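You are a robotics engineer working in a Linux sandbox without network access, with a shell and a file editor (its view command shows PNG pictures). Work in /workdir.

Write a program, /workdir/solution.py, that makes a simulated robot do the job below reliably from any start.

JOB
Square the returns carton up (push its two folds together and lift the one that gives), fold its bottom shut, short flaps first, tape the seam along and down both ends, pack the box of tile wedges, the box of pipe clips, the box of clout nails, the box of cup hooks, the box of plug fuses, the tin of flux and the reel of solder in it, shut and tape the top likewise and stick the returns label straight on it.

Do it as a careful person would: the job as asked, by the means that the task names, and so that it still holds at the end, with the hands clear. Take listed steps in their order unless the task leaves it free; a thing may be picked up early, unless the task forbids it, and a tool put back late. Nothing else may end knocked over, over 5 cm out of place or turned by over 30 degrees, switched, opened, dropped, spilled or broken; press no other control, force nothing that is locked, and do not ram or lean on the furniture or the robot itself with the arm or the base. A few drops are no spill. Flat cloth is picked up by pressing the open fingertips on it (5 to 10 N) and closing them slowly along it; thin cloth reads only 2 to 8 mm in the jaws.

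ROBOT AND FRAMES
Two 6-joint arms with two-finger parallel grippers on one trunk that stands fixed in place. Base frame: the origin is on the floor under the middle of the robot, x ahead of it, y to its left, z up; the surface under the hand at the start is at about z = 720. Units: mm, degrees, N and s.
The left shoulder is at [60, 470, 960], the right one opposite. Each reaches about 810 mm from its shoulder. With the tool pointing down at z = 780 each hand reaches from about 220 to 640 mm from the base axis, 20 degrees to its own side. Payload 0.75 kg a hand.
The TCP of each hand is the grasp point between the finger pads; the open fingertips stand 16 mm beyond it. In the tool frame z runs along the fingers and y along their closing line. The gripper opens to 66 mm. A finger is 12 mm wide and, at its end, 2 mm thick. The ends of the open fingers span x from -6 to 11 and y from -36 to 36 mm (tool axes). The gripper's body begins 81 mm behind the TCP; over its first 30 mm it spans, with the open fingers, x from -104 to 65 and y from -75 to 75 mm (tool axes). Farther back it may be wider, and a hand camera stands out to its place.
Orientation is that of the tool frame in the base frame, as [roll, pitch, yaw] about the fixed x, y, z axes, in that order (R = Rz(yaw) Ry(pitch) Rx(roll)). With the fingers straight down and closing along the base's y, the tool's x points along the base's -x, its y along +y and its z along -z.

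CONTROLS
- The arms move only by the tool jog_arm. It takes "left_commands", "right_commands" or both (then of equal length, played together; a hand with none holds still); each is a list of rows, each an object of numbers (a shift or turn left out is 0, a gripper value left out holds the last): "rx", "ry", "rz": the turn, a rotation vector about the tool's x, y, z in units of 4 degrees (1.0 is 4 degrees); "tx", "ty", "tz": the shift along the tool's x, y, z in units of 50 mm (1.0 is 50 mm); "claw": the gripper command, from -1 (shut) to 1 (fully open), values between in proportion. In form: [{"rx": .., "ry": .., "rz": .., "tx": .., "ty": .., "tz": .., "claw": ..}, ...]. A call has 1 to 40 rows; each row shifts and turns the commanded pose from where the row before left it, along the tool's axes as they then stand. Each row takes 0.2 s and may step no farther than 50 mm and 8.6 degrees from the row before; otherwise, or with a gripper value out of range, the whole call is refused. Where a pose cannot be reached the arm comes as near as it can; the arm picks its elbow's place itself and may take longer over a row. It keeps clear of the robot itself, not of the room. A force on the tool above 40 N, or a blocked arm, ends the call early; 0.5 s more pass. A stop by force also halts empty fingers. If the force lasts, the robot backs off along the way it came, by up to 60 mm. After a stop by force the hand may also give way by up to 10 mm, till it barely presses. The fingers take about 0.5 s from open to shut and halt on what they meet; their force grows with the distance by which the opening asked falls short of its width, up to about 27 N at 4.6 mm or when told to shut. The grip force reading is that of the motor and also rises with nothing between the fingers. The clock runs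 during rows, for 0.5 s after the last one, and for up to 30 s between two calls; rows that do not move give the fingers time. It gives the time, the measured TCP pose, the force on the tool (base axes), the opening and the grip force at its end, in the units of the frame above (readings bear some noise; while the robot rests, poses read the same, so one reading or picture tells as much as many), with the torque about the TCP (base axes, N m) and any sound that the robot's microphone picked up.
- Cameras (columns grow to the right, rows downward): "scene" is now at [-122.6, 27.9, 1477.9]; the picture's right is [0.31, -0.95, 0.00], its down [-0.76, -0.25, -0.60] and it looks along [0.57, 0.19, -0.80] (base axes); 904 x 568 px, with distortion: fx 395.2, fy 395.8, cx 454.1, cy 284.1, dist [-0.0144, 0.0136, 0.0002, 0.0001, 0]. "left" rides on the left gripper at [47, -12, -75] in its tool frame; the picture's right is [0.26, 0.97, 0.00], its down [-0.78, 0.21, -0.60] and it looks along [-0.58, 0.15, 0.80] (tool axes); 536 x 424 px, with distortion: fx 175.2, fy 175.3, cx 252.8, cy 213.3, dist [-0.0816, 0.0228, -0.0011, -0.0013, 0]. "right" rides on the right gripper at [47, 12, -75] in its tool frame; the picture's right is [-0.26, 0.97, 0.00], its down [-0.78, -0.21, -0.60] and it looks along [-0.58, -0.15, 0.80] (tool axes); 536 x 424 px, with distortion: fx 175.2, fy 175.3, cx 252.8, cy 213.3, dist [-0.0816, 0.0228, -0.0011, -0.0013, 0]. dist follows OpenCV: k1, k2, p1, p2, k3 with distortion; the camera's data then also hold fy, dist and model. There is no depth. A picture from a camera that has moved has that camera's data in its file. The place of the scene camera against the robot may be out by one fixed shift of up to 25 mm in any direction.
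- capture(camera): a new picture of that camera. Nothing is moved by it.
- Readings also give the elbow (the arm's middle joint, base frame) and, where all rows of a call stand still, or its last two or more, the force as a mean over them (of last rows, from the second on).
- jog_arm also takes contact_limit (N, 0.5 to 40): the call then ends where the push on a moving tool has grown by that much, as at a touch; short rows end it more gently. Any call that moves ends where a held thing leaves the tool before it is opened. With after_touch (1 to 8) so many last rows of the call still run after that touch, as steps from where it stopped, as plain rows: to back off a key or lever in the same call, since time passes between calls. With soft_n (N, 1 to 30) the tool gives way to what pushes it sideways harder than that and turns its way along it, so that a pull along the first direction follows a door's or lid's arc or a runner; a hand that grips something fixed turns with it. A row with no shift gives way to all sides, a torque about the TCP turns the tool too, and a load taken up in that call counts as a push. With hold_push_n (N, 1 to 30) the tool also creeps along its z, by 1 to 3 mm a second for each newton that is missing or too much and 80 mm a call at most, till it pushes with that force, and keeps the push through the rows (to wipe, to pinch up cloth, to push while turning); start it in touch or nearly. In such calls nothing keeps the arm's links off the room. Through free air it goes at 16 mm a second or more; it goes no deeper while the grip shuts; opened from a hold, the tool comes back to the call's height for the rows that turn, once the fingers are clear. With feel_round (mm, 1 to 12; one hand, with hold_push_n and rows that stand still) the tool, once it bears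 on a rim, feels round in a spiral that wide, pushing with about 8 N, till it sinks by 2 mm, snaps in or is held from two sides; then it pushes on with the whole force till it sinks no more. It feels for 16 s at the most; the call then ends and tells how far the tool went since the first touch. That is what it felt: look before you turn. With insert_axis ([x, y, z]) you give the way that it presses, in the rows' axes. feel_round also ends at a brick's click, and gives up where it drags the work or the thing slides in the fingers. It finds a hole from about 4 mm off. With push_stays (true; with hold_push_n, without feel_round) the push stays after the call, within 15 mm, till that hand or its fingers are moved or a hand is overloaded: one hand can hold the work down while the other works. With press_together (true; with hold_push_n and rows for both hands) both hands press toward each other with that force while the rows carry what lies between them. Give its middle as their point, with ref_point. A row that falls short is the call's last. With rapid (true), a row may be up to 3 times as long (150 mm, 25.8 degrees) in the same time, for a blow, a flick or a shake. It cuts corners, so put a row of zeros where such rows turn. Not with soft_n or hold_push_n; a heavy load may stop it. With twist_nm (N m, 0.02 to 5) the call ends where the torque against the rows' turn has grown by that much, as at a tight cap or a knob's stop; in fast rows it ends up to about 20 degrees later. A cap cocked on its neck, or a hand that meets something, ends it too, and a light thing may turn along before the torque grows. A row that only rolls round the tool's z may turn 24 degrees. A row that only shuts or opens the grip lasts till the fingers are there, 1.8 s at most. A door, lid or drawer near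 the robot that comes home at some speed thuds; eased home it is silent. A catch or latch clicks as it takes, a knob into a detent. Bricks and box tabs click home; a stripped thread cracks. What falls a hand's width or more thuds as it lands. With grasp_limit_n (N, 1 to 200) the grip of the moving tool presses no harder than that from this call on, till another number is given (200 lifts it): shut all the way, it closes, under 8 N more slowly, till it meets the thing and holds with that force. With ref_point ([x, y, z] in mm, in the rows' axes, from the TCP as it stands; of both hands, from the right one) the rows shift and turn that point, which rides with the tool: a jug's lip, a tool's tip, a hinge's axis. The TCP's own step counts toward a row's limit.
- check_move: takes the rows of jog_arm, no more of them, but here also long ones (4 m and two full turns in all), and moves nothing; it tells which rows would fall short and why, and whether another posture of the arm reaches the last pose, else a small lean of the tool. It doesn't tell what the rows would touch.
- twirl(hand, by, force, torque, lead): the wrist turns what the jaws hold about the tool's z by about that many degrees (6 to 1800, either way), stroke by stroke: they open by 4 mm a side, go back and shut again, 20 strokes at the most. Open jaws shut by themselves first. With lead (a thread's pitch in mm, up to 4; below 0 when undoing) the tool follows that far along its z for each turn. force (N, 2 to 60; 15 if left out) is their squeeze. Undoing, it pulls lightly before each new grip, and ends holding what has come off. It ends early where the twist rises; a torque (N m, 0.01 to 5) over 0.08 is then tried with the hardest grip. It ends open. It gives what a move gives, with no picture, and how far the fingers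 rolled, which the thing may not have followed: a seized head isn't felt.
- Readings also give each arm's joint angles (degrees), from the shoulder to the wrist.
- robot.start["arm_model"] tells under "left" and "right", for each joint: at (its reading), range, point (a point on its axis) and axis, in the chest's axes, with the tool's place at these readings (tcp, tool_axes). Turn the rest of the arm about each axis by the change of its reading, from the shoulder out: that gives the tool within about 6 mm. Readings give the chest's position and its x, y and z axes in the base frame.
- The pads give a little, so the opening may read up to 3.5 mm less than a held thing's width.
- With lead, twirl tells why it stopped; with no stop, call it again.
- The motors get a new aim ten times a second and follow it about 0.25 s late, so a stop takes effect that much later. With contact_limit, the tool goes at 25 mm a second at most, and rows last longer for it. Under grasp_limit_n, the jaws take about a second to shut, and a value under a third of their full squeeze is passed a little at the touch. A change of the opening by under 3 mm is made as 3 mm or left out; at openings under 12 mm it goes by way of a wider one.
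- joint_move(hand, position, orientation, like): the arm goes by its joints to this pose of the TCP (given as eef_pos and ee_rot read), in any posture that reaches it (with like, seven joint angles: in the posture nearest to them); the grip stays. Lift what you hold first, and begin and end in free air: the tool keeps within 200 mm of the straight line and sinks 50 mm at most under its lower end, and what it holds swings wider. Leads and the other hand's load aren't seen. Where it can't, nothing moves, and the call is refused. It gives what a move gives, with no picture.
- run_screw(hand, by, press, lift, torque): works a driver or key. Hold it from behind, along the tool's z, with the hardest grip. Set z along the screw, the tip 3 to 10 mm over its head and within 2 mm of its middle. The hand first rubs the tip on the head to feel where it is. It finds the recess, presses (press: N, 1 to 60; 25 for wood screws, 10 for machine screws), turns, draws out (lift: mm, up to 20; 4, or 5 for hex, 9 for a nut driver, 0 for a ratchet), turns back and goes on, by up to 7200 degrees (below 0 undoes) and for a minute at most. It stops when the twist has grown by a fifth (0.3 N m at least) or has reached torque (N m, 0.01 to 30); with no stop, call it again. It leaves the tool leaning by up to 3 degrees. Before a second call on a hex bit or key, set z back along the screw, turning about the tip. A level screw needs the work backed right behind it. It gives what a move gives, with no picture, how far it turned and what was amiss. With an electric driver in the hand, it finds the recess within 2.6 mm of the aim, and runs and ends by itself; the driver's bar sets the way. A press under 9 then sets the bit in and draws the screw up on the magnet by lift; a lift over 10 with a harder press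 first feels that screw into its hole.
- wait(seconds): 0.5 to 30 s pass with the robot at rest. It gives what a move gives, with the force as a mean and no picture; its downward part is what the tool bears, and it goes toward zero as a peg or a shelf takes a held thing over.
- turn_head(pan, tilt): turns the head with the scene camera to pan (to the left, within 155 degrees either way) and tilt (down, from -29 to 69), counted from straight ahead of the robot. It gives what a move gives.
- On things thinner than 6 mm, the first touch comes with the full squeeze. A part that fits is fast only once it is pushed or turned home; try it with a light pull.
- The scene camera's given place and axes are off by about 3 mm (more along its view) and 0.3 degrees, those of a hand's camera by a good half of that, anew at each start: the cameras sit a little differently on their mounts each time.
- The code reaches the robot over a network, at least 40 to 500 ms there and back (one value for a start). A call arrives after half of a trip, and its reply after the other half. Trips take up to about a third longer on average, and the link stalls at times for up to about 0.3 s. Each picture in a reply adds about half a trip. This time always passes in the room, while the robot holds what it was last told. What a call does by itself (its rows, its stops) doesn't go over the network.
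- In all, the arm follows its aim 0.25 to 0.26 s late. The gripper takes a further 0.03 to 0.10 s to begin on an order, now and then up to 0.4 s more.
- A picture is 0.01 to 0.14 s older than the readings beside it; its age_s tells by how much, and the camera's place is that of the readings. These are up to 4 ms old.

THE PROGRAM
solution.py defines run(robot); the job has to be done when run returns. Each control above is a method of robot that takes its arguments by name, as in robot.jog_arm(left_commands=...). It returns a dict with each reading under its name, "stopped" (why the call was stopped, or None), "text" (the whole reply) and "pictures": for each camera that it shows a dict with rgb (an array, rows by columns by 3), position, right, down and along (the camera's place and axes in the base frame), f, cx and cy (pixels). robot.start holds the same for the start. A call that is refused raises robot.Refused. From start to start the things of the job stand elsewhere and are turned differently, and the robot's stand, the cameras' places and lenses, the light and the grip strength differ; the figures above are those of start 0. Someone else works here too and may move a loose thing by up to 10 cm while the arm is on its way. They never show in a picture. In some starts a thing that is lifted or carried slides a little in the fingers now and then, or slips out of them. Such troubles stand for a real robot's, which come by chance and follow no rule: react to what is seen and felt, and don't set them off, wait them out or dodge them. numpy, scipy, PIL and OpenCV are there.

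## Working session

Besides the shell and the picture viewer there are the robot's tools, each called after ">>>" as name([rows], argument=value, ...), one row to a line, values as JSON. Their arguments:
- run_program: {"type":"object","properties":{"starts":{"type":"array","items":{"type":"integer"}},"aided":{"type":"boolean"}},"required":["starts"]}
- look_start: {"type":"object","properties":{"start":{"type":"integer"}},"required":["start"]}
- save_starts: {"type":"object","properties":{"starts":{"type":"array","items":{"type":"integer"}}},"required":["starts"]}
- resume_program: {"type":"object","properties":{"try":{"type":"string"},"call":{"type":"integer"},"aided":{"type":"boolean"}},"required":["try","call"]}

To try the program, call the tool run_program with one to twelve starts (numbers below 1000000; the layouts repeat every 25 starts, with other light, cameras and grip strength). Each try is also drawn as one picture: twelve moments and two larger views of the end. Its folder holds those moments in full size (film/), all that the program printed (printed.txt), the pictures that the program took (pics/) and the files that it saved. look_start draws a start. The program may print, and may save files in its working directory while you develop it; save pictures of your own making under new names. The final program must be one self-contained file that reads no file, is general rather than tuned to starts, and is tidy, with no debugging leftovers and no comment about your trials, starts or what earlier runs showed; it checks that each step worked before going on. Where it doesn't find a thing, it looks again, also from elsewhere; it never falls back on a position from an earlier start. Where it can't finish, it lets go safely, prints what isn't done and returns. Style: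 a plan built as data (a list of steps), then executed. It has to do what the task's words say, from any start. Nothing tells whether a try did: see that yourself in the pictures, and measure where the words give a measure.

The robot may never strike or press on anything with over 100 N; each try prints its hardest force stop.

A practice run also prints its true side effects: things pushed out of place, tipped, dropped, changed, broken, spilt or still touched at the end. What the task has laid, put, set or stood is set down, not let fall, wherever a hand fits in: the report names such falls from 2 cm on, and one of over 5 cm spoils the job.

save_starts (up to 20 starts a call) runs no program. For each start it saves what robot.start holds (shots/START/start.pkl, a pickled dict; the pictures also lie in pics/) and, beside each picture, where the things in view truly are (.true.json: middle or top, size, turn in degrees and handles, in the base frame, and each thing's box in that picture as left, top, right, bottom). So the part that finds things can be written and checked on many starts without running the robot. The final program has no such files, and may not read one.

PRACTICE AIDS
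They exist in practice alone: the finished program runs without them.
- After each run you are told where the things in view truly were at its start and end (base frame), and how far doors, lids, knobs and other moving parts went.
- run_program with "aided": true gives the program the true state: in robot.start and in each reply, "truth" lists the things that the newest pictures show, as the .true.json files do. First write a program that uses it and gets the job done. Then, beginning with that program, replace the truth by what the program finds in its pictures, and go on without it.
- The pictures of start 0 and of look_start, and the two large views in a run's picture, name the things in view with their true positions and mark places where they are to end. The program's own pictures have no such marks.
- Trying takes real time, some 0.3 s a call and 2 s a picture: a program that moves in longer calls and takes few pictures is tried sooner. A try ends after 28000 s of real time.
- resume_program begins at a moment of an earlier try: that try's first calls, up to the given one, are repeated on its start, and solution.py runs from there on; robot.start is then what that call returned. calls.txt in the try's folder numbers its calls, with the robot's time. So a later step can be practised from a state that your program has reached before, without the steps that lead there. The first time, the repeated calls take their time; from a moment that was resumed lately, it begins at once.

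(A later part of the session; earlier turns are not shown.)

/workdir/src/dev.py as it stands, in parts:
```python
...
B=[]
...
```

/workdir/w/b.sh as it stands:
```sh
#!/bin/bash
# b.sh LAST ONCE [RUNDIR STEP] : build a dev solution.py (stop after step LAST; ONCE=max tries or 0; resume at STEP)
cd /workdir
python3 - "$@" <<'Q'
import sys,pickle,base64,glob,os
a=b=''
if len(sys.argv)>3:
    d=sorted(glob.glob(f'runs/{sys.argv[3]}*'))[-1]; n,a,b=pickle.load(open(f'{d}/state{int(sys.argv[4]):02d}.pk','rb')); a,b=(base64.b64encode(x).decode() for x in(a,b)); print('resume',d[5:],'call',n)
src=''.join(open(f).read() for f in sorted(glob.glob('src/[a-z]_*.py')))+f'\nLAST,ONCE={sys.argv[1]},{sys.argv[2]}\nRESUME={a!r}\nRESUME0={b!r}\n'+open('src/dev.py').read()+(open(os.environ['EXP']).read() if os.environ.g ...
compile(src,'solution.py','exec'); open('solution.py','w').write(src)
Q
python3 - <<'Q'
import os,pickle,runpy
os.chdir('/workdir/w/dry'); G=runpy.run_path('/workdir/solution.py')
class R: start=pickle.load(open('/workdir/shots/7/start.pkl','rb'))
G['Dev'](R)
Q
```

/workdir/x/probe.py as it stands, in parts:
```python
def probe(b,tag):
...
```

```bash
cd /workdir; cat x/probe.py; cat x/e62.py | head -40; cat w/py.sh; cat src/dev.py
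```

```text
def probe(b,tag):
    v=b.capture('scene'); t=b.T['red tape gun']; ci=b.T.get('returns carton inside'); arm=b.right
    if t['seen']!=b.n: b.say('   PROBE',tag,'unseen'); return
    P=arm.pose@GUN_HOLD.inverse(); h=vec(*t['handles'][0]); d=unit(vec(*t['centre'])-h); d0=unit(P.R@vec(93.6,16.7,0))
    ax=np.cross(d0,d); R=from_rotvec(np.degrees(ax))@P.R; roller=h+R@(ROLLER-GUN_LIFT*Z); c=b.carton
    C=on_table(*ci['top'][:2],yaw_of(c.pose)+wrap(ci['yaw']-yaw_of(c.pose),180)) if ci else c.pose
    L=lambda p,C=C:I_(C.local(p)-c.top*Z)
    b.say('   PROBE',tag,'true',L(roller),'model',L(P@ROLLER,c.pose),'goal',L(arm.goal@GUN_LOAD.point,c.pose),'| handle',I_(P.local(h)-GUN_LIFT*Z),'rot',I_(np.degrees(P.R.T@ax)),'| carton',I_(c.pose.local(C.p)[:2]),'F',I_(c.pose.R.T@arm.force),'w%.1f'%arm.width)

def probe(b,tag):
    v=b.capture('scene'); t=b.T['red tape gun']; ci=b.T.get('returns carton inside'); arm=b.right
    if t['seen']!=b.n: b.say('   PROBE',tag,'unseen'); return
    P=arm.pose@GUN_HOLD.inverse(); h=vec(*t['handles'][0]); d=unit(vec(*t['centre'])-h); d0=unit(P.R@vec(93.6,16.7,0))
    ax=np.cross(d0,d); R=from_rotvec(np.degrees(ax))@P.R; roller=h+R@(ROLLER-GUN_LIFT*Z); c=b.carton
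    C=on_table(*ci['top'][:2],yaw_of(c.pose)+wrap(ci['yaw']-yaw_of(c.pose),180)) if ci else c.pose
    L=lambda p,C=C:I_(C.local(p)-c.top*Z)
    b.say('   PROBE',tag,'true',L(roller),'model',L(P@ROLLER,c.pose),'goal',L(arm.goal@GUN_LOAD.point,c.pose),'| handle',I_(P.local(h)-GUN_LIFT*Z),'rot',I_(np.degrees(P.R.T@ax)),'| carton',I_(c.pose.local(C.p)[:2]),'F',I_(c.pose.R.T@arm.force),'w%.1f'%arm.width)

VAR=dict(v=0)
def roller_station(carton, blocks, x, z, slopes, push=(0, 0), like=None, sway=(0,)):
    v=VAR['v']; top=len(sway)>1; r0=3*(v==2 and top); y0=5*(v>=1 and x>136 and z<5)
    rs,ys=(sway,sway) if v==0 or not top else ((0,-3) if v==2 else (0,),range(0,13,3))
    slopes, rolls, yaws = family(slopes, rs, ys).T
    R = np.array([rot_z(yaw+y0) @ rot_x(roll+r0) @ rot_y(-slope) @ frame(Y, x=-X) for slope, roll, yaw in zip(slopes, rolls, yaws)])
    cost = (np.abs(rolls) + np.abs(yaws)) / 6 + (np.abs(slopes - like) / 20 if like else 0)
    return Station(carton.pose @ Pose(vec(x, 0, carton.top + z) - R @ ROLLER, R) @ GUN_HOLD, SHUT,
                   carton.pose.R @ vec(push[0], 0, push[1]), blocks, [carton.body()], cost)
def start_tape(bench, run):
    seam = bench.carton.pose.R[:, 0]
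    inward, shift = seam + 0.17 * Z, 0
    bench.heard = ''; bench.capture('right'); probe(bench,'first')
    bench.tread([run], 1, ON_FAR_WALL + 1, 5, 3)
    while 'rip' not in bench.heard and shift < 110 - 2.5 * bench.right.squeeze:
        shift += 6
        bench.follow(5, 3, right=moved('right', [run.knots[ON_FAR_WALL]], shift * inward))
    probe(bench,'catch%d'%shift)
    shifts = [(shift + more) * inward for more in (5, 9, 12, 12)]
    shifts += [share * shifts[-1] for share in (1, 0.9, 0.7, 0.5)]
    shifts += [(shift + 12) * (ahead * seam - down * Z) for ahead, down in ((0.2, 0), (0.12, 0.08), (0.05, 0.14), (0, 0.16))]
    knots = [moved('right', [knot], by)[0] for knot, by in zip(run.knots[ON_FAR_WALL:], shifts)]
    top = moved('right', run.knots[HOLDING:OFF_TOP], shifts[-1]); knots+=top[:1]
    for a,c in ((0,4),(4,8),(8,10),(10,11),(11,13)):
        bench.follow(5, 3, right=knots[a:c]); probe(bench,'k%d'%(c+1))
    bench.capture('right')
    return top + run.knots[OFF_TOP:]
def end_tape(b,knots):
    seam, wall = b.carton.pose.R[:, 0], ON_NEAR_WALL - HOLDING
    for a,c in ((1,5),(5,17),(17,wall-1),(wall-1,wall+1)):
#!/bin/bash
# py.sh RUN : lateral offset and swing at the probes
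for d in /workdir/runs/$(printf %03d $1)_*; do echo "#${d##*/}"; grep -E "PROBE|^!!|cover" $d/log.txt | sed -E 's/.*PROBE ([^ ]+) true (-?[0-9]+),(-?[0-9]+),(-?[0-9]+) model -?[0-9]+,(-?[0-9]+),.*handle (-?[0-9]+),(-?[0-9]+),(-?[0-9]+) rot -?[0-9]+,(-?[0-9]+),.*/\1:\3(\5)r\9/; s/^ +cover /c/' | cut -c1-70 | awk '/^!! variant/{printf "\n"} {printf "%s ",$0}'; echo; done

# ======== DEV ONLY
import pickle,base64,time,traceback,io,sys
I_=lambda v:','.join('%d'%round(x) for x in v)
P_=lambda P:I_([*P.p[:2],yaw_of(P)])
def getcal(s): return [s.left.zero,s.left.base,s.left.mount,s.right.zero,s.right.base,s.right.mount,s.head_shift,s.head_mount]
class PK(pickle.Pickler):
    def persistent_id(s,o):
        if isinstance(o,type) and globals().get(o.__name__) is o and o.__module__==Pose.__module__: return o.__name__
        if isinstance(o,Thing): return 'thing:'+o.name
        if isinstance(o,Load):
            for n in('NO_LOAD','GUN_LOAD','LABEL_LOAD'):
                if o is globals()[n]: return n
class UPK(pickle.Unpickler):
    def persistent_load(s,n): return type('F',(),{'__new__':lambda *a:None}) if n=='Fit' else s.things[n[6:]] if n.startswith('thing:') else globals()[n]
class Dev(Bench):
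    def __init__(s,robot):
        s.n=0; s.snd=[]; s.log=open('log.txt','w'); s.T={}; s.last=robot.start; s.tag=''; s.first=0
        if not RESUME: Bench.__init__(s,robot); return
        class R: start=None
        u=UPK(io.BytesIO(base64.b64decode(RESUME))); last=pickle.load(io.BytesIO(base64.b64decode(RESUME0))); R.start=last; Bench.__init__(s,R); s.robot=robot
        u.things={t.name:t for t in(s.gun,s.label,*s.wares)}; st=u.load()
        for h in SIDES: s.arms[h].__dict__.update(st['arms'][h].__dict__)
        for n,d in st['things'].items(): u.things[n].__dict__.update(d)
        s.__dict__.update(st['own']); s.last=last
    def keep(s,i):
        s.first=i; skip=('robot','log','arms','left','right','wares','gun','label','last','lastfit')
        st=dict(arms=s.arms,things={t.name:{k:v for k,v in t.__dict__.items() if k in('pose','slot','last')} for t in(s.gun,s.label,*s.wares)},own={k:v for k,v in s.__dict__.items() if k not in skip})
        f=io.BytesIO(); PK(f).dump(st); pickle.dump((s.n,f.getvalue(),pickle.dumps(s.plain())),open(f'state{i:02d}.pk','wb'))
    def plain(s): return {k:v for k,v in s.last.items() if k not in('pictures','truth','arm_model')}
    def say(s,*a): print(*a,file=s.log,flush=True)
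    def call(s,control,**k):
        s.n+=1
        try: r=Bench.call(s,control,**k)
        except s.robot.Refused as e: s.say('   REFUSED',control,str(e)[:200]); raise
        if 'left_eef_pos' in r: s.last=r
        s.snd+=['SHORT '+v[:6]+v[-32:] for k_,v in r.items() if 'out of reach' in k_]
        if r.get('heard'): s.snd.append('heard:'+r['heard'][:60])
        if control=='capture':
            for t in r.get('truth') or []: s.T[t['name']]=dict(t,seen=s.n)
            c=k['camera']; pickle.dump(dict(cal=getcal(s),pic=r['pictures'][c],truth=r.get('truth'),read=s.plain(),whites=dict(s.whites)),open(f'c{s.n:03d}_{c}.pkl','wb'))
            o=[]
            for n,t in s.T.items():
                if t['seen']!=s.n or c!='scene': continue
                if n=='returns carton': o.append(f"C {I_(t['centre'])} y{t['yaw']:.0f} t{t['tilt']}")
                elif 'now' in t: o.append(''.join(w[0] for w in n.split()[2:])+f"={t['now']:.0f}")
            s.say(f'   [{s.n}{c[0]}]',*sorted(o))
        return r
    def show(s,hs):
        snd,s.snd=s.snd,[]; f=sys._getframe(2)
        while f.f_code.co_name in('play','follow','tread','move','approach','reach_for','retreat','grip'): f=f.f_back
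        s.say(s.n,s.tag or f.f_code.co_name,*[f"{h[0].upper()} {I_(a.pose.p)} e {I_(a.pose.p-a.goal.p)} r{a.pose.angle_to(a.goal):.0f}{' Q'+I_(a.q-a.aim) if np.abs(a.q-a.aim).max()>8 else ''} F {I_(a.force)} w{a.width:.0f}" for h in hs for a in [s.arms[h]]],*snd); s.tag=''
    def play(s,rows,tries=3):
        try: Bench.play(s,rows,tries)
        except Trouble as e: s.say('   TROUBLE',str(e)[:150]); s.show(list(rows)); raise
        s.show(list(rows))
    def grip(s,**k): Bench.grip(s,**k); s.tag='grip'; s.show(list(k))
    def true(s,th):
        t=s.T.get('red tape gun' if th is s.gun else th.name)
        if not t or not th.pose: return ''
        P=on_table(*t['handles'][0][:2],t['yaw']) if th is s.gun else on_table(*t['centre'][:2],t['yaw']+90*(th is s.label))
        return 'err '+I_([*(th.pose.p-P.p)[:2],wrap(yaw_of(th.pose)-yaw_of(P),1 if getattr(th,'round',0) else 180)])
    def sight(s,*a,**k): s.lastfit=Bench.sight(s,*a,**k); return s.lastfit
    def confirm(s,th,view):
        was=th.pose
        try: return Bench.confirm(s,th,view)
        finally: now,th.pose=th.pose,s.lastfit.pose; s.say('   hand sees',th.name,'q%.2f'%s.lastfit.quality,P_(was),'->',P_(s.lastfit.pose),s.true(th)); th.pose=now
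    def find(s,th,views):
        ok=Bench.find(s,th,views); s.say('   find',th.name,len(views),ok and P_(th.pose)+' q%.2f'%s.lastfit.quality,s.true(th)); return ok
    def sight_carton(s,*a,**k): f=Bench.sight_carton(s,*a,**k); s.say('   carton',P_(s.carton.pose),'->',P_(f.pose),I_(f.shape),'q%.2f'%f.quality); return f
def _wrap(name,tell):
    f=globals()[name]
    def g(*a,**k): r=f(*a,**k); tell(r,*a); return r
    globals()[name]=g
B=[]
_wrap('tape_cover',lambda r,*a:B[0].say('   cover %.2f'%r))
_wrap('stuck_label',lambda r,*a:B[0].say('   label',I_([*B[0].carton.pose.local(r.pose.p)[:2],wrap(yaw_of(r.pose)-yaw_of(B[0].carton.pose),180)]),'q%.2f'%r.quality))
_wrap('calibrate',lambda r,*a:B[0].say('   calibrated',r))
_wrap('sight_tube',lambda r,b:b.say('   tube',P_(b.carton.pose),'%.0f'%b.carton.angle))
def run(robot):
    b=Dev(robot); B[:]=[b]; globals()['print']=lambda *a,**k:(__import__('builtins').print(*a,**k),k or b.say('!!',*a))
    try:
        for i,step in list(enumerate(PLAN))[b.first:LAST+1]:
            b.keep(i); b.say(f"== {i} {step.words} n={b.n} t={b.last.get('t',0):.0f} cpu={time.process_time():.0f}")
            if ONCE: step=step._replace(tries=ONCE)
            if not carry_out(b,step): print('FAILED at',i); give_up(b); return
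        b.keep(i+1); b.say(f"== end n={b.n} t={b.last.get('t',0):.0f} cpu={time.process_time():.0f}"); print('done')
    except Exception: b.say(traceback.format_exc()[-900:]); print('CRASH',traceback.format_exc()[-200:])
_wrap('feel_table',lambda r,b,p:b.say('   felt',p.side,np.round(b.arms[p.side].base,1)))
def resync(b):
    for a in b.arms.values(): a.read(b.robot.start); a.restart(); a.opening=a.width if a.width>3 else 0
    b.rest()
_take=take_gun
def take_gun(b):
    _take(b); b.capture('scene')
```

```bash
cd /workdir; cat x/probe.py > x/e63.py; cat >> x/e63.py <<'Q'
_go,_st,_bear=gun_offset,start_tape,bear
def gun_offset(v,a):
    r=_go(v,a); probe(B[0],'first%+.0f'%r); return r
def start_tape(b,run):
    try: return _st(b,run)
    finally: probe(b,'top')
def bear(b,k,ax):
    r=_bear(b,k,ax); probe(b,'wall'); return r
Q
EXP=x/e63.py w/b.sh 20 0
```

```text
(no output)
```

>>> run_program(starts=[137,140,146,149,141,142,143,147,144,135], aided=true)

```text
start 137: the program ran to its end; ended at 1717 s after 611 calls; force stops 1, the hardest at 40 N; side effects: none; picture: runs/104_start137/film.png
truly, at the start (base frame, mm): returns carton middle [422.0, 46.0, 722.0], turned -93.0 degrees; box of tile wedges middle [459.0, 268.0, 738.0], turned -73.0 degrees; returns carton inside top [377.0, 49.0, 808.0], turned -93.0 degrees; box of pipe clips middle [554.0, 226.0, 737.0], turned -12.0 degrees; box of clout nails middle [416.0, 372.0, 736.0], turned -121.0 degrees; box of cup hooks middle [324.0, 243.0, 734.0], turned 69.0 degrees; box of plug fuses middle [665.0, 193.0, 731.0], turned 44.0 degrees; tin of flux middle [569.0, 326.0, 737.0], turned -125.0 degrees; reel of solder middle [660.0, 293.0, 734.0], turned 88.0 degrees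; returns label middle [693.0, -279.0, 795.0], turned -55.0 degrees; returns carton back bottom flap middle [318.0, -118.0, 732.0], turned to 0.0 degrees (shut 90.0, open 0.0); returns carton front bottom flap middle [328.0, 52.0, 722.0], turned to 0.0 degrees (shut 90.0, open 0.0); returns carton back wall middle [412.0, -124.0, 732.0], turned to 178.0 degrees (shut 90.0, open 0.0); returns carton left bottom flap middle [334.0, 86.0, 729.0], turned to 0.0 degrees (shut 90.0, open 0.0); returns carton left wall middle [424.0, 81.0, 729.0], turned to 2.0 degrees (shut 90.0, open 0.0); returns carton back top flap middle [505.0, -129.0, 732.0], turned to 0.0 degrees (shut 90.0, open 0.0)
truly, at the end (base frame, mm): returns carton middle [461.0, 20.0, 772.0], turned -29.0 degrees; reel of solder middle [441.0, -26.0, 767.0], turned 77.0 degrees; returns label middle [400.0, -95.0, 825.0], turned -119.0 degrees; red tape gun middle [454.0, -348.0, 749.0], turned -13.0 degrees; returns carton back wall middle [373.0, -130.0, 772.0], turned to 88.2 degrees (shut 90.0, open 0.0); returns carton back top flap middle [394.0, -92.0, 823.0], turned to 89.9 degrees (shut 90.0, open 0.0)
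truly, parts that move: returns carton back bottom flap turns from 90 (shut) to 0 (open) degrees: 0 at the start, -3.2 to 90.3 on the way, 90 at the end; returns carton front bottom flap turns from 90 (shut) to 0 (open) degrees: 0 at the start, -1.4 to 90.3 on the way, 90 at the end; returns carton back wall turns from 90 (shut) to 0 (open) degrees: 178 at the start, 45 to 178 on the way, 88.2 at the end; returns carton left bottom flap turns from 90 (shut) to 0 (open) degrees: 0 at the start, 0 to 145.5 on the way, 89.7 at the end; returns carton left wall turns from 90 (shut) to 0 (open) degrees: 2 at the start, 2 to 135 on the way, 91.8 at the end; returns carton back top flap turns from 90 (shut) to 0 (open) degrees: 0 at the start, -0.1 to 90.3 on the way, 89.9 at the end; returns carton left top flap turns from 90 (shut) to 0 (open) degrees: 0 at the start, 0 to 138.4 on the way, 90 at the end; returns carton front top flap turns from 90 (shut) to 0 (open) degrees: 0 at the start, -0.5 to 90.5 on the way, 90.2 at the end
clear the working room: stopped in row 1 (left hand): the force on the tool passed its limit at 40 N (the readings are from after the stop); the commanded pose is now the measured one
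tape the bottom: the tape does not cover the seam
tape the top: stopped in row 4 (left hand): the arm was blocked; the commanded pose is now the measured one
tape the top: an arm fell short at row 2 (row 2: the arm would meet the other arm; short by 17.0 mm and 0.0 degrees)
tape the top: an arm fell short at row 2 (row 2: the arm would meet the other arm; short by 12.0 mm and 0.0 degrees)
done

start 140: the program ran to its end; ended at 1687 s after 490 calls; force stops 0; side effects: none; picture: runs/104_start140/film.png
truly, at the start (base frame, mm): box of tile wedges middle [451.0, 180.0, 738.0], turned -92.0 degrees; returns carton inside top [375.0, -99.0, 808.0], turned -83.0 degrees; box of pipe clips middle [295.0, 149.0, 737.0], turned 84.0 degrees; box of clout nails middle [360.0, 250.0, 736.0], turned -52.0 degrees; box of cup hooks middle [540.0, 240.0, 734.0], turned -95.0 degrees; box of plug fuses middle [493.0, 84.0, 731.0], turned -50.0 degrees; tin of flux middle [600.0, 119.0, 737.0], turned 157.0 degrees; reel of solder middle [648.0, -125.0, 734.0], turned 95.0 degrees; returns label middle [666.0, -359.0, 795.0], turned -75.0 degrees; returns carton left bottom flap middle [326.0, -69.0, 729.0], turned to 0.0 degrees (shut 90.0, open 0.0); returns carton front bottom flap middle [326.0, -104.0, 722.0], turned to 0.0 degrees (shut 90.0, open 0.0); returns carton left wall middle [415.0, -59.0, 729.0], turned to 2.0 degrees (shut 90.0, open 0.0); returns carton back bottom flap middle [346.0, -273.0, 732.0], turned to 0.0 degrees (shut 90.0, open 0.0); returns carton back wall middle [439.0, -262.0, 732.0], turned to 178.0 degrees (shut 90.0, open 0.0); returns carton left top flap middle [504.0, -48.0, 729.0], turned to 0.0 degrees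 (shut 90.0, open 0.0); returns carton front top flap middle [512.0, -83.0, 722.0], turned to 0.0 degrees (shut 90.0, open 0.0)
truly, at the end (base frame, mm): returns carton middle [456.0, 23.0, 772.0], turned -27.0 degrees; tin of flux middle [400.0, -101.0, 774.0], turned 171.0 degrees; returns label middle [403.0, -96.0, 825.0], turned -117.0 degrees; red tape gun middle [492.0, -553.0, 749.0], turned -5.0 degrees; returns carton back wall middle [380.0, -134.0, 772.0], turned to 91.3 degrees (shut 90.0, open 0.0)
truly, parts that move: returns carton left bottom flap turns from 90 (shut) to 0 (open) degrees: 0 at the start, 0 to 145.1 on the way, 89.8 at the end; returns carton front bottom flap turns from 90 (shut) to 0 (open) degrees: 0 at the start, -1.5 to 90.3 on the way, 90 at the end; returns carton left wall turns from 90 (shut) to 0 (open) degrees: 2 at the start, 2 to 135 on the way, 88.7 at the end; returns carton back bottom flap turns from 90 (shut) to 0 (open) degrees: 0 at the start, -5.2 to 90.3 on the way, 89.9 at the end; returns carton back wall turns from 90 (shut) to 0 (open) degrees: 178 at the start, 45 to 178 on the way, 91.3 at the end; returns carton left top flap turns from 90 (shut) to 0 (open) degrees: 0 at the start, 0 to 140.4 on the way, 90 at the end; returns carton front top flap turns from 90 (shut) to 0 (open) degrees: 0 at the start, 0 to 90.3 on the way, 90.2 at the end; returns carton back top flap turns from 90 (shut) to 0 (open) degrees: 0 at the start, 0 to 90.3 on the way, 89.9 at the end
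lay the flat carton where it can open: the flat carton does not lie where it can be opened
tape the bottom: the tape does not cover the seam
done

start 146: the program ran to its end; ended at 1058 s after 376 calls; force stops 1, the hardest at 42 N; side effects: none; picture: runs/104_start146/film.png
truly, at the start (base frame, mm): box of tile wedges middle [490.0, 319.0, 738.0], turned 22.0 degrees; returns carton inside top [263.0, -15.0, 808.0], turned -81.0 degrees; box of pipe clips middle [307.0, 271.0, 737.0], turned -166.0 degrees; box of clout nails middle [350.0, 359.0, 736.0], turned -95.0 degrees; box of cup hooks middle [274.0, 368.0, 734.0], turned -71.0 degrees; box of plug fuses middle [610.0, 153.0, 731.0], turned 16.0 degrees; tin of flux middle [597.0, 298.0, 737.0], turned -162.0 degrees; reel of solder middle [485.0, 209.0, 734.0], turned 25.0 degrees; returns label middle [711.0, -259.0, 795.0], turned -77.0 degrees; returns carton front top flap middle [400.0, 7.0, 722.0], turned to 0.0 degrees (shut 90.0, open 0.0); returns carton left wall middle [301.0, 27.0, 729.0], turned to 2.0 degrees (shut 90.0, open 0.0); returns carton left top flap middle [390.0, 41.0, 729.0], turned to 0.0 degrees (shut 90.0, open 0.0); returns carton back wall middle [334.0, -176.0, 732.0], turned to 178.0 degrees (shut 90.0, open 0.0); returns carton back top flap middle [427.0, -160.0, 732.0], turned to 0.0 degrees (shut 90.0, open 0.0); returns carton front bottom flap middle [214.0, -23.0, 722.0], turned to 0.0 degrees (shut 90.0, open 0.0); returns carton left bottom flap middle [212.0, 12.0, 729.0], turned to 0.0 degrees (shut 90.0, open 0.0)
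truly, at the end (base frame, mm): returns carton middle [414.0, 24.0, 856.0], turned 163.0 degrees; box of tile wedges middle [490.0, 319.0, 738.0], turned 22.0 degrees; returns carton inside top [389.0, -60.0, 901.0], turned 163.0 degrees; box of pipe clips middle [307.0, 271.0, 737.0], turned -166.0 degrees; box of clout nails middle [350.0, 359.0, 736.0], turned -95.0 degrees; box of cup hooks middle [274.0, 368.0, 734.0], turned -71.0 degrees; box of plug fuses middle [610.0, 153.0, 731.0], turned 16.0 degrees; tin of flux middle [597.0, 298.0, 737.0], turned -162.0 degrees; reel of solder middle [414.0, 267.0, 734.0], turned 31.0 degrees; returns label middle [711.0, -259.0, 795.0], turned -77.0 degrees; red tape gun middle [480.0, -357.0, 749.0], turned -17.0 degrees; returns carton back wall middle [358.0, -141.0, 856.0], turned to 92.1 degrees (shut 90.0, open 0.0); returns carton back bottom flap middle [371.0, -100.0, 907.0], turned to 90.1 degrees (shut 90.0, open 0.0); returns carton back top flap middle [358.0, -141.0, 763.0], turned to 0.5 degrees (shut 90.0, open 0.0); returns carton left bottom flap middle [462.0, -80.0, 902.0], turned to 91.2 degrees (shut 90.0, open 0.0)
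truly, parts that move: returns carton front top flap turns from 90 (shut) to 0 (open) degrees: 0 at the start, 0 to 0 on the way, 0 at the end; returns carton left wall turns from 90 (shut) to 0 (open) degrees: 2 at the start, 2 to 135 on the way, 87.9 at the end; returns carton left top flap turns from 90 (shut) to 0 (open) degrees: 0 at the start, 0 to 0 on the way, -0 at the end; returns carton back wall turns from 90 (shut) to 0 (open) degrees: 178 at the start, 45 to 178 on the way, 92.1 at the end; returns carton back top flap turns from 90 (shut) to 0 (open) degrees: 0 at the start, -0.2 to 2.1 on the way, 0.5 at the end; returns carton front bottom flap turns from 90 (shut) to 0 (open) degrees: 0 at the start, -1.5 to 90.3 on the way, 90.3 at the end; returns carton left bottom flap turns from 90 (shut) to 0 (open) degrees: 0 at the start, 0 to 150.4 on the way, 91.2 at the end; returns carton back bottom flap turns from 90 (shut) to 0 (open) degrees: 0 at the start, -2.6 to 90.3 on the way, 90.1 at the end
tape the bottom: the tape does not cover the seam
tape the bottom: the tape does not cover the seam
tape the bottom: stopped in row 9 (right hand): the held thing left the tool; the commanded pose is now the measured one
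tape the bottom: the tape does not cover the seam
tape the bottom: the tape does not cover the seam
FAILED at 6

start 149: the program ran to its end; ended at 393 s after 158 calls; force stops 1, the hardest at 40 N; side effects: none; picture: runs/104_start149/film.png
truly, at the start (base frame, mm): returns carton middle [370.0, -33.0, 722.0], turned -103.0 degrees; box of tile wedges middle [571.0, 1.0, 738.0], turned 155.0 degrees; returns carton inside top [327.0, -23.0, 808.0], turned -103.0 degrees; box of pipe clips middle [235.0, 214.0, 737.0], turned -99.0 degrees; box of clout nails middle [431.0, 156.0, 736.0], turned 48.0 degrees; box of cup hooks middle [240.0, 308.0, 734.0], turned -21.0 degrees; box of plug fuses middle [569.0, 111.0, 731.0], turned -104.0 degrees; tin of flux middle [587.0, 187.0, 737.0], turned 177.0 degrees; reel of solder middle [549.0, 264.0, 734.0], turned 111.0 degrees; returns label middle [548.0, -317.0, 795.0], turned -58.0 degrees; returns carton left wall middle [378.0, 1.0, 729.0], turned to 2.0 degrees (shut 90.0, open 0.0); returns carton front bottom flap middle [279.0, -13.0, 722.0], turned to 0.0 degrees (shut 90.0, open 0.0); returns carton left bottom flap middle [290.0, 21.0, 729.0], turned to 0.0 degrees (shut 90.0, open 0.0); returns carton back wall middle [334.0, -199.0, 732.0], turned to 178.0 degrees (shut 90.0, open 0.0); returns carton front top flap middle [462.0, -53.0, 722.0], turned to 0.0 degrees (shut 90.0, open 0.0); returns carton left top flap middle [466.0, -18.0, 729.0], turned to 0.0 degrees (shut 90.0, open 0.0)
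truly, at the end (base frame, mm): returns carton middle [372.0, -100.0, 722.0], turned -104.0 degrees; box of tile wedges middle [439.0, 294.0, 738.0], turned 155.0 degrees; returns carton inside top [329.0, -89.0, 808.0], turned -104.0 degrees; box of pipe clips middle [353.0, 277.0, 737.0], turned -34.0 degrees; box of clout nails middle [369.0, 141.0, 736.0], turned 49.0 degrees; box of cup hooks middle [240.0, 308.0, 734.0], turned -21.0 degrees; box of plug fuses middle [569.0, 111.0, 731.0], turned -104.0 degrees; tin of flux middle [587.0, 187.0, 737.0], turned 177.0 degrees; reel of solder middle [549.0, 264.0, 734.0], turned 111.0 degrees; returns label middle [548.0, -317.0, 795.0], turned -58.0 degrees; red tape gun middle [350.0, -501.0, 749.0], turned 2.0 degrees; returns carton back wall middle [330.0, -264.0, 732.0], turned to 178.0 degrees (shut 90.0, open 0.0); returns carton back top flap middle [421.0, -288.0, 732.0], turned to 0.0 degrees (shut 90.0, open 0.0); returns carton right bottom flap middle [234.0, -276.0, 725.0], turned to -0.0 degrees (shut 90.0, open 0.0); returns carton back bottom flap middle [239.0, -241.0, 732.0], turned to 0.0 degrees (shut 90.0, open 0.0); label feeder middle [570.0, -303.0, 757.0], turned -58.0 degrees
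truly, parts that move: returns carton left wall turns from 90 (shut) to 0 (open) degrees: 2 at the start, 2 to 2 on the way, 2 at the end; returns carton front bottom flap turns from 90 (shut) to 0 (open) degrees: 0 at the start, 0 to 0 on the way, 0 at the end; returns carton left bottom flap turns from 90 (shut) to 0 (open) degrees: 0 at the start, 0 to 0 on the way, 0 at the end; returns carton back wall turns from 90 (shut) to 0 (open) degrees: 178 at the start, 178 to 178 on the way, 178 at the end; returns carton front top flap turns from 90 (shut) to 0 (open) degrees: 0 at the start, 0 to 0 on the way, 0 at the end; returns carton left top flap turns from 90 (shut) to 0 (open) degrees: 0 at the start, 0 to 0 on the way, 0 at the end; returns carton back top flap turns from 90 (shut) to 0 (open) degrees: 0 at the start, 0 to 0 on the way, 0 at the end; returns carton back bottom flap turns from 90 (shut) to 0 (open) degrees: 0 at the start, 0 to 0 on the way, 0 at the end
clear the working room: stopped in row 8 (right hand): the force on the tool passed its limit at 40 N (the readings are from after the stop); the commanded pose is now the measured one
clear the working room: stopped in row 5 (right hand): the arm was blocked; the commanded pose is now the measured one
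clear the working room: stopped in row 5 (right hand): the arm was blocked; the commanded pose is now the measured one
clear the working room: stopped in row 5 (right hand): the arm was blocked; the commanded pose is now the measured one
clear the working room: there is no room to open the carton
clear the working room: there is no room to open the carton
clear the working room: there is no room to open the carton
clear the working room: there is no room to open the carton
clear the working room: there is no room to open the carton
clear the working room: there is no room to open the carton
FAILED at 1

start 141: the program ran to its end; ended at 1617 s after 504 calls; force stops 0; side effects: none; picture: runs/104_start141/film.png
truly, at the start (base frame, mm): box of tile wedges middle [465.0, 189.0, 738.0], turned 95.0 degrees; returns carton inside top [440.0, -3.0, 808.0], turned -103.0 degrees; box of pipe clips middle [465.0, 290.0, 737.0], turned 89.0 degrees; box of clout nails middle [584.0, 360.0, 736.0], turned -86.0 degrees; box of cup hooks middle [390.0, 379.0, 734.0], turned -78.0 degrees; box of plug fuses middle [669.0, 128.0, 731.0], turned 16.0 degrees; tin of flux middle [565.0, 212.0, 737.0], turned 63.0 degrees; reel of solder middle [665.0, 318.0, 734.0], turned 141.0 degrees; returns label middle [688.0, -267.0, 795.0], turned -99.0 degrees; returns carton back bottom flap middle [355.0, -158.0, 732.0], turned to 0.0 degrees (shut 90.0, open 0.0); returns carton front bottom flap middle [392.0, 8.0, 722.0], turned to 0.0 degrees (shut 90.0, open 0.0); returns carton left bottom flap middle [403.0, 41.0, 729.0], turned to 0.0 degrees (shut 90.0, open 0.0); returns carton back wall middle [447.0, -179.0, 732.0], turned to 178.0 degrees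 (shut 90.0, open 0.0); returns carton left wall middle [491.0, 21.0, 729.0], turned to 2.0 degrees (shut 90.0, open 0.0); returns carton back top flap middle [538.0, -199.0, 732.0], turned to 0.0 degrees (shut 90.0, open 0.0); returns carton front top flap middle [575.0, -33.0, 722.0], turned to 0.0 degrees (shut 90.0, open 0.0)
truly, at the end (base frame, mm): returns carton middle [450.0, 22.0, 772.0], turned -28.0 degrees; reel of solder middle [434.0, -23.0, 767.0], turned 120.0 degrees; returns label middle [387.0, -92.0, 825.0], turned -118.0 degrees; red tape gun middle [608.0, -434.0, 749.0], turned -4.0 degrees; returns carton back wall middle [375.0, -135.0, 772.0], turned to 92.1 degrees (shut 90.0, open 0.0)
truly, parts that move: returns carton back bottom flap turns from 90 (shut) to 0 (open) degrees: 0 at the start, -5.4 to 90.4 on the way, 90 at the end; returns carton front bottom flap turns from 90 (shut) to 0 (open) degrees: 0 at the start, -1.5 to 90.4 on the way, 90 at the end; returns carton left bottom flap turns from 90 (shut) to 0 (open) degrees: 0 at the start, 0 to 140.7 on the way, 89.7 at the end; returns carton back wall turns from 90 (shut) to 0 (open) degrees: 178 at the start, 45 to 178 on the way, 92.1 at the end; returns carton left wall turns from 90 (shut) to 0 (open) degrees: 2 at the start, 2 to 135 on the way, 87.9 at the end; returns carton back top flap turns from 90 (shut) to 0 (open) degrees: 0 at the start, -0.1 to 90.3 on the way, 89.9 at the end; returns carton front top flap turns from 90 (shut) to 0 (open) degrees: 0 at the start, -0.3 to 90.3 on the way, 90.2 at the end; returns carton right bottom flap turns from 90 (shut) to 0 (open) degrees: -0 at the start, -0 to 155.1 on the way, 89.7 at the end
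tape the bottom: the tape does not cover the seam
tape the bottom: the tape does not cover the seam
done

start 142: the program ran to its end; ended at 1271 s after 415 calls; force stops 0; side effects: none; picture: runs/104_start142/film.png
truly, at the start (base frame, mm): returns carton middle [393.0, 6.0, 722.0], turned -85.0 degrees; box of tile wedges middle [541.0, 310.0, 738.0], turned 14.0 degrees; returns carton inside top [349.0, 2.0, 808.0], turned -85.0 degrees; box of pipe clips middle [304.0, 206.0, 737.0], turned 12.0 degrees; box of clout nails middle [447.0, 200.0, 736.0], turned -147.0 degrees; box of cup hooks middle [313.0, 322.0, 734.0], turned 59.0 degrees; box of plug fuses middle [615.0, 91.0, 731.0], turned -62.0 degrees; tin of flux middle [546.0, 208.0, 737.0], turned 135.0 degrees; reel of solder middle [663.0, 191.0, 734.0], turned -93.0 degrees; returns label middle [654.0, -297.0, 795.0], turned -85.0 degrees; returns carton front bottom flap middle [300.0, -2.0, 722.0], turned to 0.0 degrees (shut 90.0, open 0.0); returns carton left bottom flap middle [300.0, 33.0, 729.0], turned to 0.0 degrees (shut 90.0, open 0.0); returns carton back bottom flap middle [314.0, -172.0, 732.0], turned to 0.0 degrees (shut 90.0, open 0.0); returns carton left wall middle [390.0, 41.0, 729.0], turned to 2.0 degrees (shut 90.0, open 0.0); returns carton back wall middle [407.0, -164.0, 732.0], turned to 178.0 degrees (shut 90.0, open 0.0); returns carton left top flap middle [480.0, 48.0, 729.0], turned to 0.0 degrees (shut 90.0, open 0.0)
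truly, at the end (base frame, mm): returns carton middle [451.0, 18.0, 772.0], turned -28.0 degrees; reel of solder middle [431.0, -24.0, 767.0], turned -104.0 degrees; returns label middle [392.0, -99.0, 825.0], turned -118.0 degrees; red tape gun middle [556.0, -480.0, 749.0], turned 9.0 degrees; returns carton back wall middle [374.0, -138.0, 772.0], turned to 91.7 degrees (shut 90.0, open 0.0); returns carton back top flap middle [394.0, -100.0, 823.0], turned to 89.9 degrees (shut 90.0, open 0.0)
truly, parts that move: returns carton front bottom flap turns from 90 (shut) to 0 (open) degrees: 0 at the start, -1.5 to 90.3 on the way, 90 at the end; returns carton left bottom flap turns from 90 (shut) to 0 (open) degrees: 0 at the start, 0 to 146.6 on the way, 89.7 at the end; returns carton back bottom flap turns from 90 (shut) to 0 (open) degrees: 0 at the start, -4.6 to 90.3 on the way, 90 at the end; returns carton left wall turns from 90 (shut) to 0 (open) degrees: 2 at the start, 2 to 135 on the way, 88.3 at the end; returns carton back wall turns from 90 (shut) to 0 (open) degrees: 178 at the start, 45 to 178 on the way, 91.7 at the end; returns carton left top flap turns from 90 (shut) to 0 (open) degrees: 0 at the start, 0 to 141.2 on the way, 90 at the end; returns carton front top flap turns from 90 (shut) to 0 (open) degrees: 0 at the start, -0.1 to 90.3 on the way, 90.2 at the end; returns carton back top flap turns from 90 (shut) to 0 (open) degrees: 0 at the start, -1.6 to 90.3 on the way, 89.9 at the end
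done

start 143: the program ran to its end; ended at 1650 s after 502 calls; force stops 0; side effects: none; picture: runs/104_start143/film.png
truly, at the start (base frame, mm): returns carton middle [477.0, 30.0, 722.0], turned -101.0 degrees; box of tile wedges middle [655.0, 295.0, 738.0], turned -175.0 degrees; returns carton inside top [433.0, 38.0, 808.0], turned -101.0 degrees; box of pipe clips middle [316.0, 328.0, 737.0], turned 131.0 degrees; box of clout nails middle [403.0, 447.0, 736.0], turned 36.0 degrees; box of cup hooks middle [502.0, 398.0, 734.0], turned -58.0 degrees; box of plug fuses middle [588.0, 413.0, 731.0], turned -121.0 degrees; tin of flux middle [677.0, 173.0, 737.0], turned 131.0 degrees; reel of solder middle [512.0, 298.0, 734.0], turned 117.0 degrees; returns label middle [665.0, -245.0, 795.0], turned -90.0 degrees; returns carton back bottom flap middle [354.0, -120.0, 732.0], turned to 0.0 degrees (shut 90.0, open 0.0); returns carton front bottom flap middle [385.0, 47.0, 722.0], turned to 0.0 degrees (shut 90.0, open 0.0); returns carton left bottom flap middle [395.0, 81.0, 729.0], turned to 0.0 degrees (shut 90.0, open 0.0); returns carton back wall middle [446.0, -137.0, 732.0], turned to 178.0 degrees (shut 90.0, open 0.0); returns carton left wall middle [484.0, 64.0, 729.0], turned to 2.0 degrees (shut 90.0, open 0.0); returns carton left top flap middle [572.0, 48.0, 729.0], turned to 0.0 degrees (shut 90.0, open 0.0)
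truly, at the end (base frame, mm): returns carton middle [443.0, 21.0, 772.0], turned -28.0 degrees; reel of solder middle [429.0, -28.0, 767.0], turned 108.0 degrees; returns label middle [385.0, -95.0, 825.0], turned -117.0 degrees; red tape gun middle [479.0, -371.0, 749.0], turned 6.0 degrees; returns carton back wall middle [368.0, -135.0, 772.0], turned to 92.2 degrees (shut 90.0, open 0.0)
truly, parts that move: returns carton back bottom flap turns from 90 (shut) to 0 (open) degrees: 0 at the start, -6.3 to 90.3 on the way, 90 at the end; returns carton front bottom flap turns from 90 (shut) to 0 (open) degrees: 0 at the start, -1.5 to 90.3 on the way, 90 at the end; returns carton left bottom flap turns from 90 (shut) to 0 (open) degrees: 0 at the start, 0 to 144 on the way, 89.7 at the end; returns carton back wall turns from 90 (shut) to 0 (open) degrees: 178 at the start, 45 to 178 on the way, 92.2 at the end; returns carton left wall turns from 90 (shut) to 0 (open) degrees: 2 at the start, 2 to 135 on the way, 87.8 at the end; returns carton left top flap turns from 90 (shut) to 0 (open) degrees: 0 at the start, 0 to 142.2 on the way, 90 at the end; returns carton back top flap turns from 90 (shut) to 0 (open) degrees: 0 at the start, 0 to 90.3 on the way, 89.9 at the end; returns carton front top flap turns from 90 (shut) to 0 (open) degrees: 0 at the start, 0 to 90.3 on the way, 90.2 at the end
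tape the bottom: stopped in row 4 (right hand): the held thing left the tool; the commanded pose is now the measured one
tape the bottom: the tape gun is not where it was
tape the bottom: the tape gun is not where it was
tape the bottom: the tape does not cover the seam
done

start 147: the program ran to its end; ended at 1195 s after 403 calls; force stops 0; side effects: none; picture: runs/104_start147/film.png
truly, at the start (base frame, mm): returns carton middle [390.0, 25.0, 722.0], turned -90.0 degrees; box of tile wedges middle [628.0, 104.0, 738.0], turned 7.0 degrees; returns carton inside top [345.0, 25.0, 808.0], turned -90.0 degrees; box of pipe clips middle [264.0, 228.0, 737.0], turned 49.0 degrees; box of clout nails middle [357.0, 407.0, 736.0], turned -176.0 degrees; box of cup hooks middle [274.0, 394.0, 734.0], turned 108.0 degrees; box of plug fuses middle [506.0, 284.0, 731.0], turned 103.0 degrees; tin of flux middle [501.0, 398.0, 737.0], turned 55.0 degrees; reel of solder middle [628.0, 247.0, 734.0], turned -166.0 degrees; returns label middle [615.0, -295.0, 795.0], turned -90.0 degrees; returns carton back bottom flap middle [296.0, -145.0, 732.0], turned to 0.0 degrees (shut 90.0, open 0.0); returns carton front bottom flap middle [296.0, 25.0, 722.0], turned to 0.0 degrees (shut 90.0, open 0.0); returns carton left bottom flap middle [300.0, 60.0, 729.0], turned to 0.0 degrees (shut 90.0, open 0.0); returns carton back wall middle [390.0, -145.0, 732.0], turned to 178.0 degrees (shut 90.0, open 0.0); returns carton left wall middle [390.0, 60.0, 729.0], turned to 2.0 degrees (shut 90.0, open 0.0); returns carton back top flap middle [484.0, -145.0, 732.0], turned to 0.0 degrees (shut 90.0, open 0.0)
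truly, at the end (base frame, mm): returns carton middle [420.0, 13.0, 856.0], turned 163.0 degrees; box of tile wedges middle [628.0, 104.0, 738.0], turned 7.0 degrees; returns carton inside top [396.0, -70.0, 901.0], turned 163.0 degrees; box of pipe clips middle [394.0, 268.0, 737.0], turned -32.0 degrees; box of clout nails middle [357.0, 407.0, 736.0], turned -176.0 degrees; box of cup hooks middle [274.0, 394.0, 734.0], turned 108.0 degrees; box of plug fuses middle [506.0, 284.0, 731.0], turned 103.0 degrees; tin of flux middle [501.0, 398.0, 737.0], turned 55.0 degrees; reel of solder middle [628.0, 247.0, 734.0], turned -166.0 degrees; returns label middle [615.0, -295.0, 795.0], turned -90.0 degrees; red tape gun middle [438.0, -425.0, 749.0], turned 1.0 degrees; returns carton back wall middle [368.0, -153.0, 856.0], turned to 91.1 degrees (shut 90.0, open 0.0); returns carton back bottom flap middle [380.0, -111.0, 907.0], turned to 90.1 degrees (shut 90.0, open 0.0); returns carton back top flap middle [368.0, -152.0, 763.0], turned to 0.6 degrees (shut 90.0, open 0.0); returns carton left bottom flap middle [470.0, -92.0, 903.0], turned to 89.9 degrees (shut 90.0, open 0.0); returns carton right bottom flap middle [319.0, -48.0, 903.0], turned to 90.9 degrees (shut 90.0, open 0.0)
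truly, parts that move: returns carton back bottom flap turns from 90 (shut) to 0 (open) degrees: 0 at the start, -7 to 90.3 on the way, 90.1 at the end; returns carton front bottom flap turns from 90 (shut) to 0 (open) degrees: 0 at the start, -1.5 to 90.3 on the way, 90.2 at the end; returns carton left bottom flap turns from 90 (shut) to 0 (open) degrees: 0 at the start, 0 to 144.6 on the way, 89.9 at the end; returns carton back wall turns from 90 (shut) to 0 (open) degrees: 178 at the start, 45 to 178 on the way, 91.1 at the end; returns carton left wall turns from 90 (shut) to 0 (open) degrees: 2 at the start, 2 to 135 on the way, 88.9 at the end; returns carton back top flap turns from 90 (shut) to 0 (open) degrees: 0 at the start, -0.8 to 1.6 on the way, 0.6 at the end; returns carton left top flap turns from 90 (shut) to 0 (open) degrees: 0 at the start, 0 to 0 on the way, -0 at the end; returns carton front top flap turns from 90 (shut) to 0 (open) degrees: 0 at the start, -1.3 to 1.5 on the way, 1.5 at the end
tape the bottom: the tape does not cover the seam
tape the bottom: the tape does not cover the seam
tape the bottom: the tape does not cover the seam
tape the bottom: the tape does not cover the seam
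tape the bottom: the tape does not cover the seam
FAILED at 6

start 144: the program ran to its end; ended at 1480 s after 504 calls; force stops 0; side effects: none; picture: runs/104_start144/film.png
truly, at the start (base frame, mm): returns carton middle [273.0, -42.0, 722.0], turned -73.0 degrees; box of tile wedges middle [490.0, 272.0, 738.0], turned 170.0 degrees; returns carton inside top [230.0, -54.0, 808.0], turned -73.0 degrees; box of pipe clips middle [220.0, 203.0, 737.0], turned -92.0 degrees; box of clout nails middle [401.0, 255.0, 736.0], turned -85.0 degrees; box of cup hooks middle [316.0, 245.0, 734.0], turned 49.0 degrees; box of plug fuses middle [342.0, 160.0, 731.0], turned 13.0 degrees; tin of flux middle [307.0, 339.0, 737.0], turned 105.0 degrees; reel of solder middle [560.0, 60.0, 734.0], turned -144.0 degrees; returns label middle [582.0, -363.0, 795.0], turned -87.0 degrees; returns carton back top flap middle [412.0, -177.0, 732.0], turned to 0.0 degrees (shut 90.0, open 0.0); returns carton back wall middle [322.0, -204.0, 732.0], turned to 178.0 degrees (shut 90.0, open 0.0); returns carton front top flap middle [363.0, -15.0, 722.0], turned to 0.0 degrees (shut 90.0, open 0.0); returns carton left top flap middle [349.0, 18.0, 729.0], turned to 0.0 degrees (shut 90.0, open 0.0); returns carton back bottom flap middle [232.0, -231.0, 732.0], turned to 0.0 degrees (shut 90.0, open 0.0); returns carton left wall middle [263.0, -8.0, 729.0], turned to 2.0 degrees (shut 90.0, open 0.0)
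truly, at the end (base frame, mm): returns carton middle [451.0, 19.0, 772.0], turned -28.0 degrees; reel of solder middle [431.0, -28.0, 767.0], turned -99.0 degrees; returns label middle [393.0, -96.0, 825.0], turned -117.0 degrees; red tape gun middle [337.0, -389.0, 749.0], turned 17.0 degrees; label feeder middle [609.0, -362.0, 757.0], turned -87.0 degrees; returns carton back wall middle [374.0, -136.0, 772.0], turned to 91.4 degrees (shut 90.0, open 0.0); returns carton back top flap middle [394.0, -98.0, 823.0], turned to 89.9 degrees (shut 90.0, open 0.0)
truly, parts that move: returns carton back top flap turns from 90 (shut) to 0 (open) degrees: 0 at the start, -1.7 to 90.3 on the way, 89.9 at the end; returns carton back wall turns from 90 (shut) to 0 (open) degrees: 178 at the start, 45 to 178 on the way, 91.4 at the end; returns carton front top flap turns from 90 (shut) to 0 (open) degrees: 0 at the start, -0.7 to 90.3 on the way, 90.2 at the end; returns carton left top flap turns from 90 (shut) to 0 (open) degrees: 0 at the start, 0 to 140.8 on the way, 90 at the end; returns carton back bottom flap turns from 90 (shut) to 0 (open) degrees: 0 at the start, -4.2 to 90.3 on the way, 90 at the end; returns carton left wall turns from 90 (shut) to 0 (open) degrees: 2 at the start, 2 to 135 on the way, 88.6 at the end; returns carton left bottom flap turns from 90 (shut) to 0 (open) degrees: 0 at the start, 0 to 142.8 on the way, 89.7 at the end; returns carton front bottom flap turns from 90 (shut) to 0 (open) degrees: 0 at the start, -1.5 to 90.3 on the way, 90 at the end
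tape the bottom: the tape does not cover the seam
done

start 135: the program ran to its end; ended at 1174 s after 390 calls; force stops 0; side effects: none; picture: runs/104_start135/film.png
truly, at the start (base frame, mm): returns carton middle [338.0, -8.0, 722.0], turned -86.0 degrees; box of tile wedges middle [307.0, 243.0, 738.0], turned -95.0 degrees; returns carton inside top [294.0, -11.0, 808.0], turned -86.0 degrees; box of pipe clips middle [432.0, 203.0, 737.0], turned 48.0 degrees; box of clout nails middle [536.0, 195.0, 736.0], turned -7.0 degrees; box of cup hooks middle [483.0, 312.0, 734.0], turned 109.0 degrees; box of plug fuses middle [530.0, 86.0, 731.0], turned -154.0 degrees; tin of flux middle [564.0, 305.0, 737.0], turned -2.0 degrees; reel of solder middle [528.0, -105.0, 734.0], turned -30.0 degrees; returns label middle [668.0, -308.0, 795.0], turned -93.0 degrees; returns carton back wall middle [349.0, -177.0, 732.0], turned to 178.0 degrees (shut 90.0, open 0.0); returns carton left wall middle [336.0, 27.0, 729.0], turned to 2.0 degrees (shut 90.0, open 0.0); returns carton left top flap middle [426.0, 33.0, 729.0], turned to 0.0 degrees (shut 90.0, open 0.0); returns carton back bottom flap middle [256.0, -183.0, 732.0], turned to 0.0 degrees (shut 90.0, open 0.0); returns carton back top flap middle [443.0, -171.0, 732.0], turned to 0.0 degrees (shut 90.0, open 0.0); returns carton front bottom flap middle [245.0, -14.0, 722.0], turned to 0.0 degrees (shut 90.0, open 0.0)
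truly, at the end (base frame, mm): returns carton middle [422.0, -12.0, 856.0], turned 170.0 degrees; box of tile wedges middle [306.0, 245.0, 738.0], turned -96.0 degrees; returns carton inside top [407.0, -97.0, 901.0], turned 170.0 degrees; box of pipe clips middle [415.0, 235.0, 737.0], turned -33.0 degrees; box of clout nails middle [536.0, 195.0, 736.0], turned -7.0 degrees; box of cup hooks middle [483.0, 312.0, 734.0], turned 109.0 degrees; box of plug fuses middle [530.0, 86.0, 731.0], turned -154.0 degrees; tin of flux middle [564.0, 305.0, 737.0], turned -2.0 degrees; reel of solder middle [296.0, -433.0, 734.0], turned -65.0 degrees; returns label middle [668.0, -308.0, 795.0], turned -93.0 degrees; red tape gun middle [440.0, -480.0, 749.0], turned 17.0 degrees; returns carton back wall middle [387.0, -182.0, 856.0], turned to 92.1 degrees (shut 90.0, open 0.0); returns carton back bottom flap middle [394.0, -139.0, 907.0], turned to 90.2 degrees (shut 90.0, open 0.0); returns carton right bottom flap middle [326.0, -85.0, 900.0], turned to 94.1 degrees (shut 90.0, open 0.0); returns carton back top flap middle [387.0, -181.0, 763.0], turned to 1.1 degrees (shut 90.0, open 0.0); returns carton left bottom flap middle [482.0, -109.0, 903.0], turned to 90.0 degrees (shut 90.0, open 0.0)
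truly, parts that move: returns carton back wall turns from 90 (shut) to 0 (open) degrees: 178 at the start, 45 to 178 on the way, 92.1 at the end; returns carton left wall turns from 90 (shut) to 0 (open) degrees: 2 at the start, 2 to 135 on the way, 87.9 at the end; returns carton left top flap turns from 90 (shut) to 0 (open) degrees: 0 at the start, 0 to 0 on the way, -0 at the end; returns carton back bottom flap turns from 90 (shut) to 0 (open) degrees: 0 at the start, -3.2 to 90.3 on the way, 90.2 at the end; returns carton back top flap turns from 90 (shut) to 0 (open) degrees: 0 at the start, -1.5 to 2.2 on the way, 1.1 at the end; returns carton front bottom flap turns from 90 (shut) to 0 (open) degrees: 0 at the start, -1.5 to 90.4 on the way, 90.3 at the end; returns carton left bottom flap turns from 90 (shut) to 0 (open) degrees: 0 at the start, 0 to 144 on the way, 90 at the end; returns carton front top flap turns from 90 (shut) to 0 (open) degrees: 0 at the start, -0.2 to 0 on the way, -0.2 at the end
tape the bottom: the tape does not cover the seam
tape the bottom: the tape does not cover the seam
tape the bottom: the tape does not cover the seam
tape the bottom: the tape does not cover the seam
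tape the bottom: the tape does not cover the seam
FAILED at 6
```

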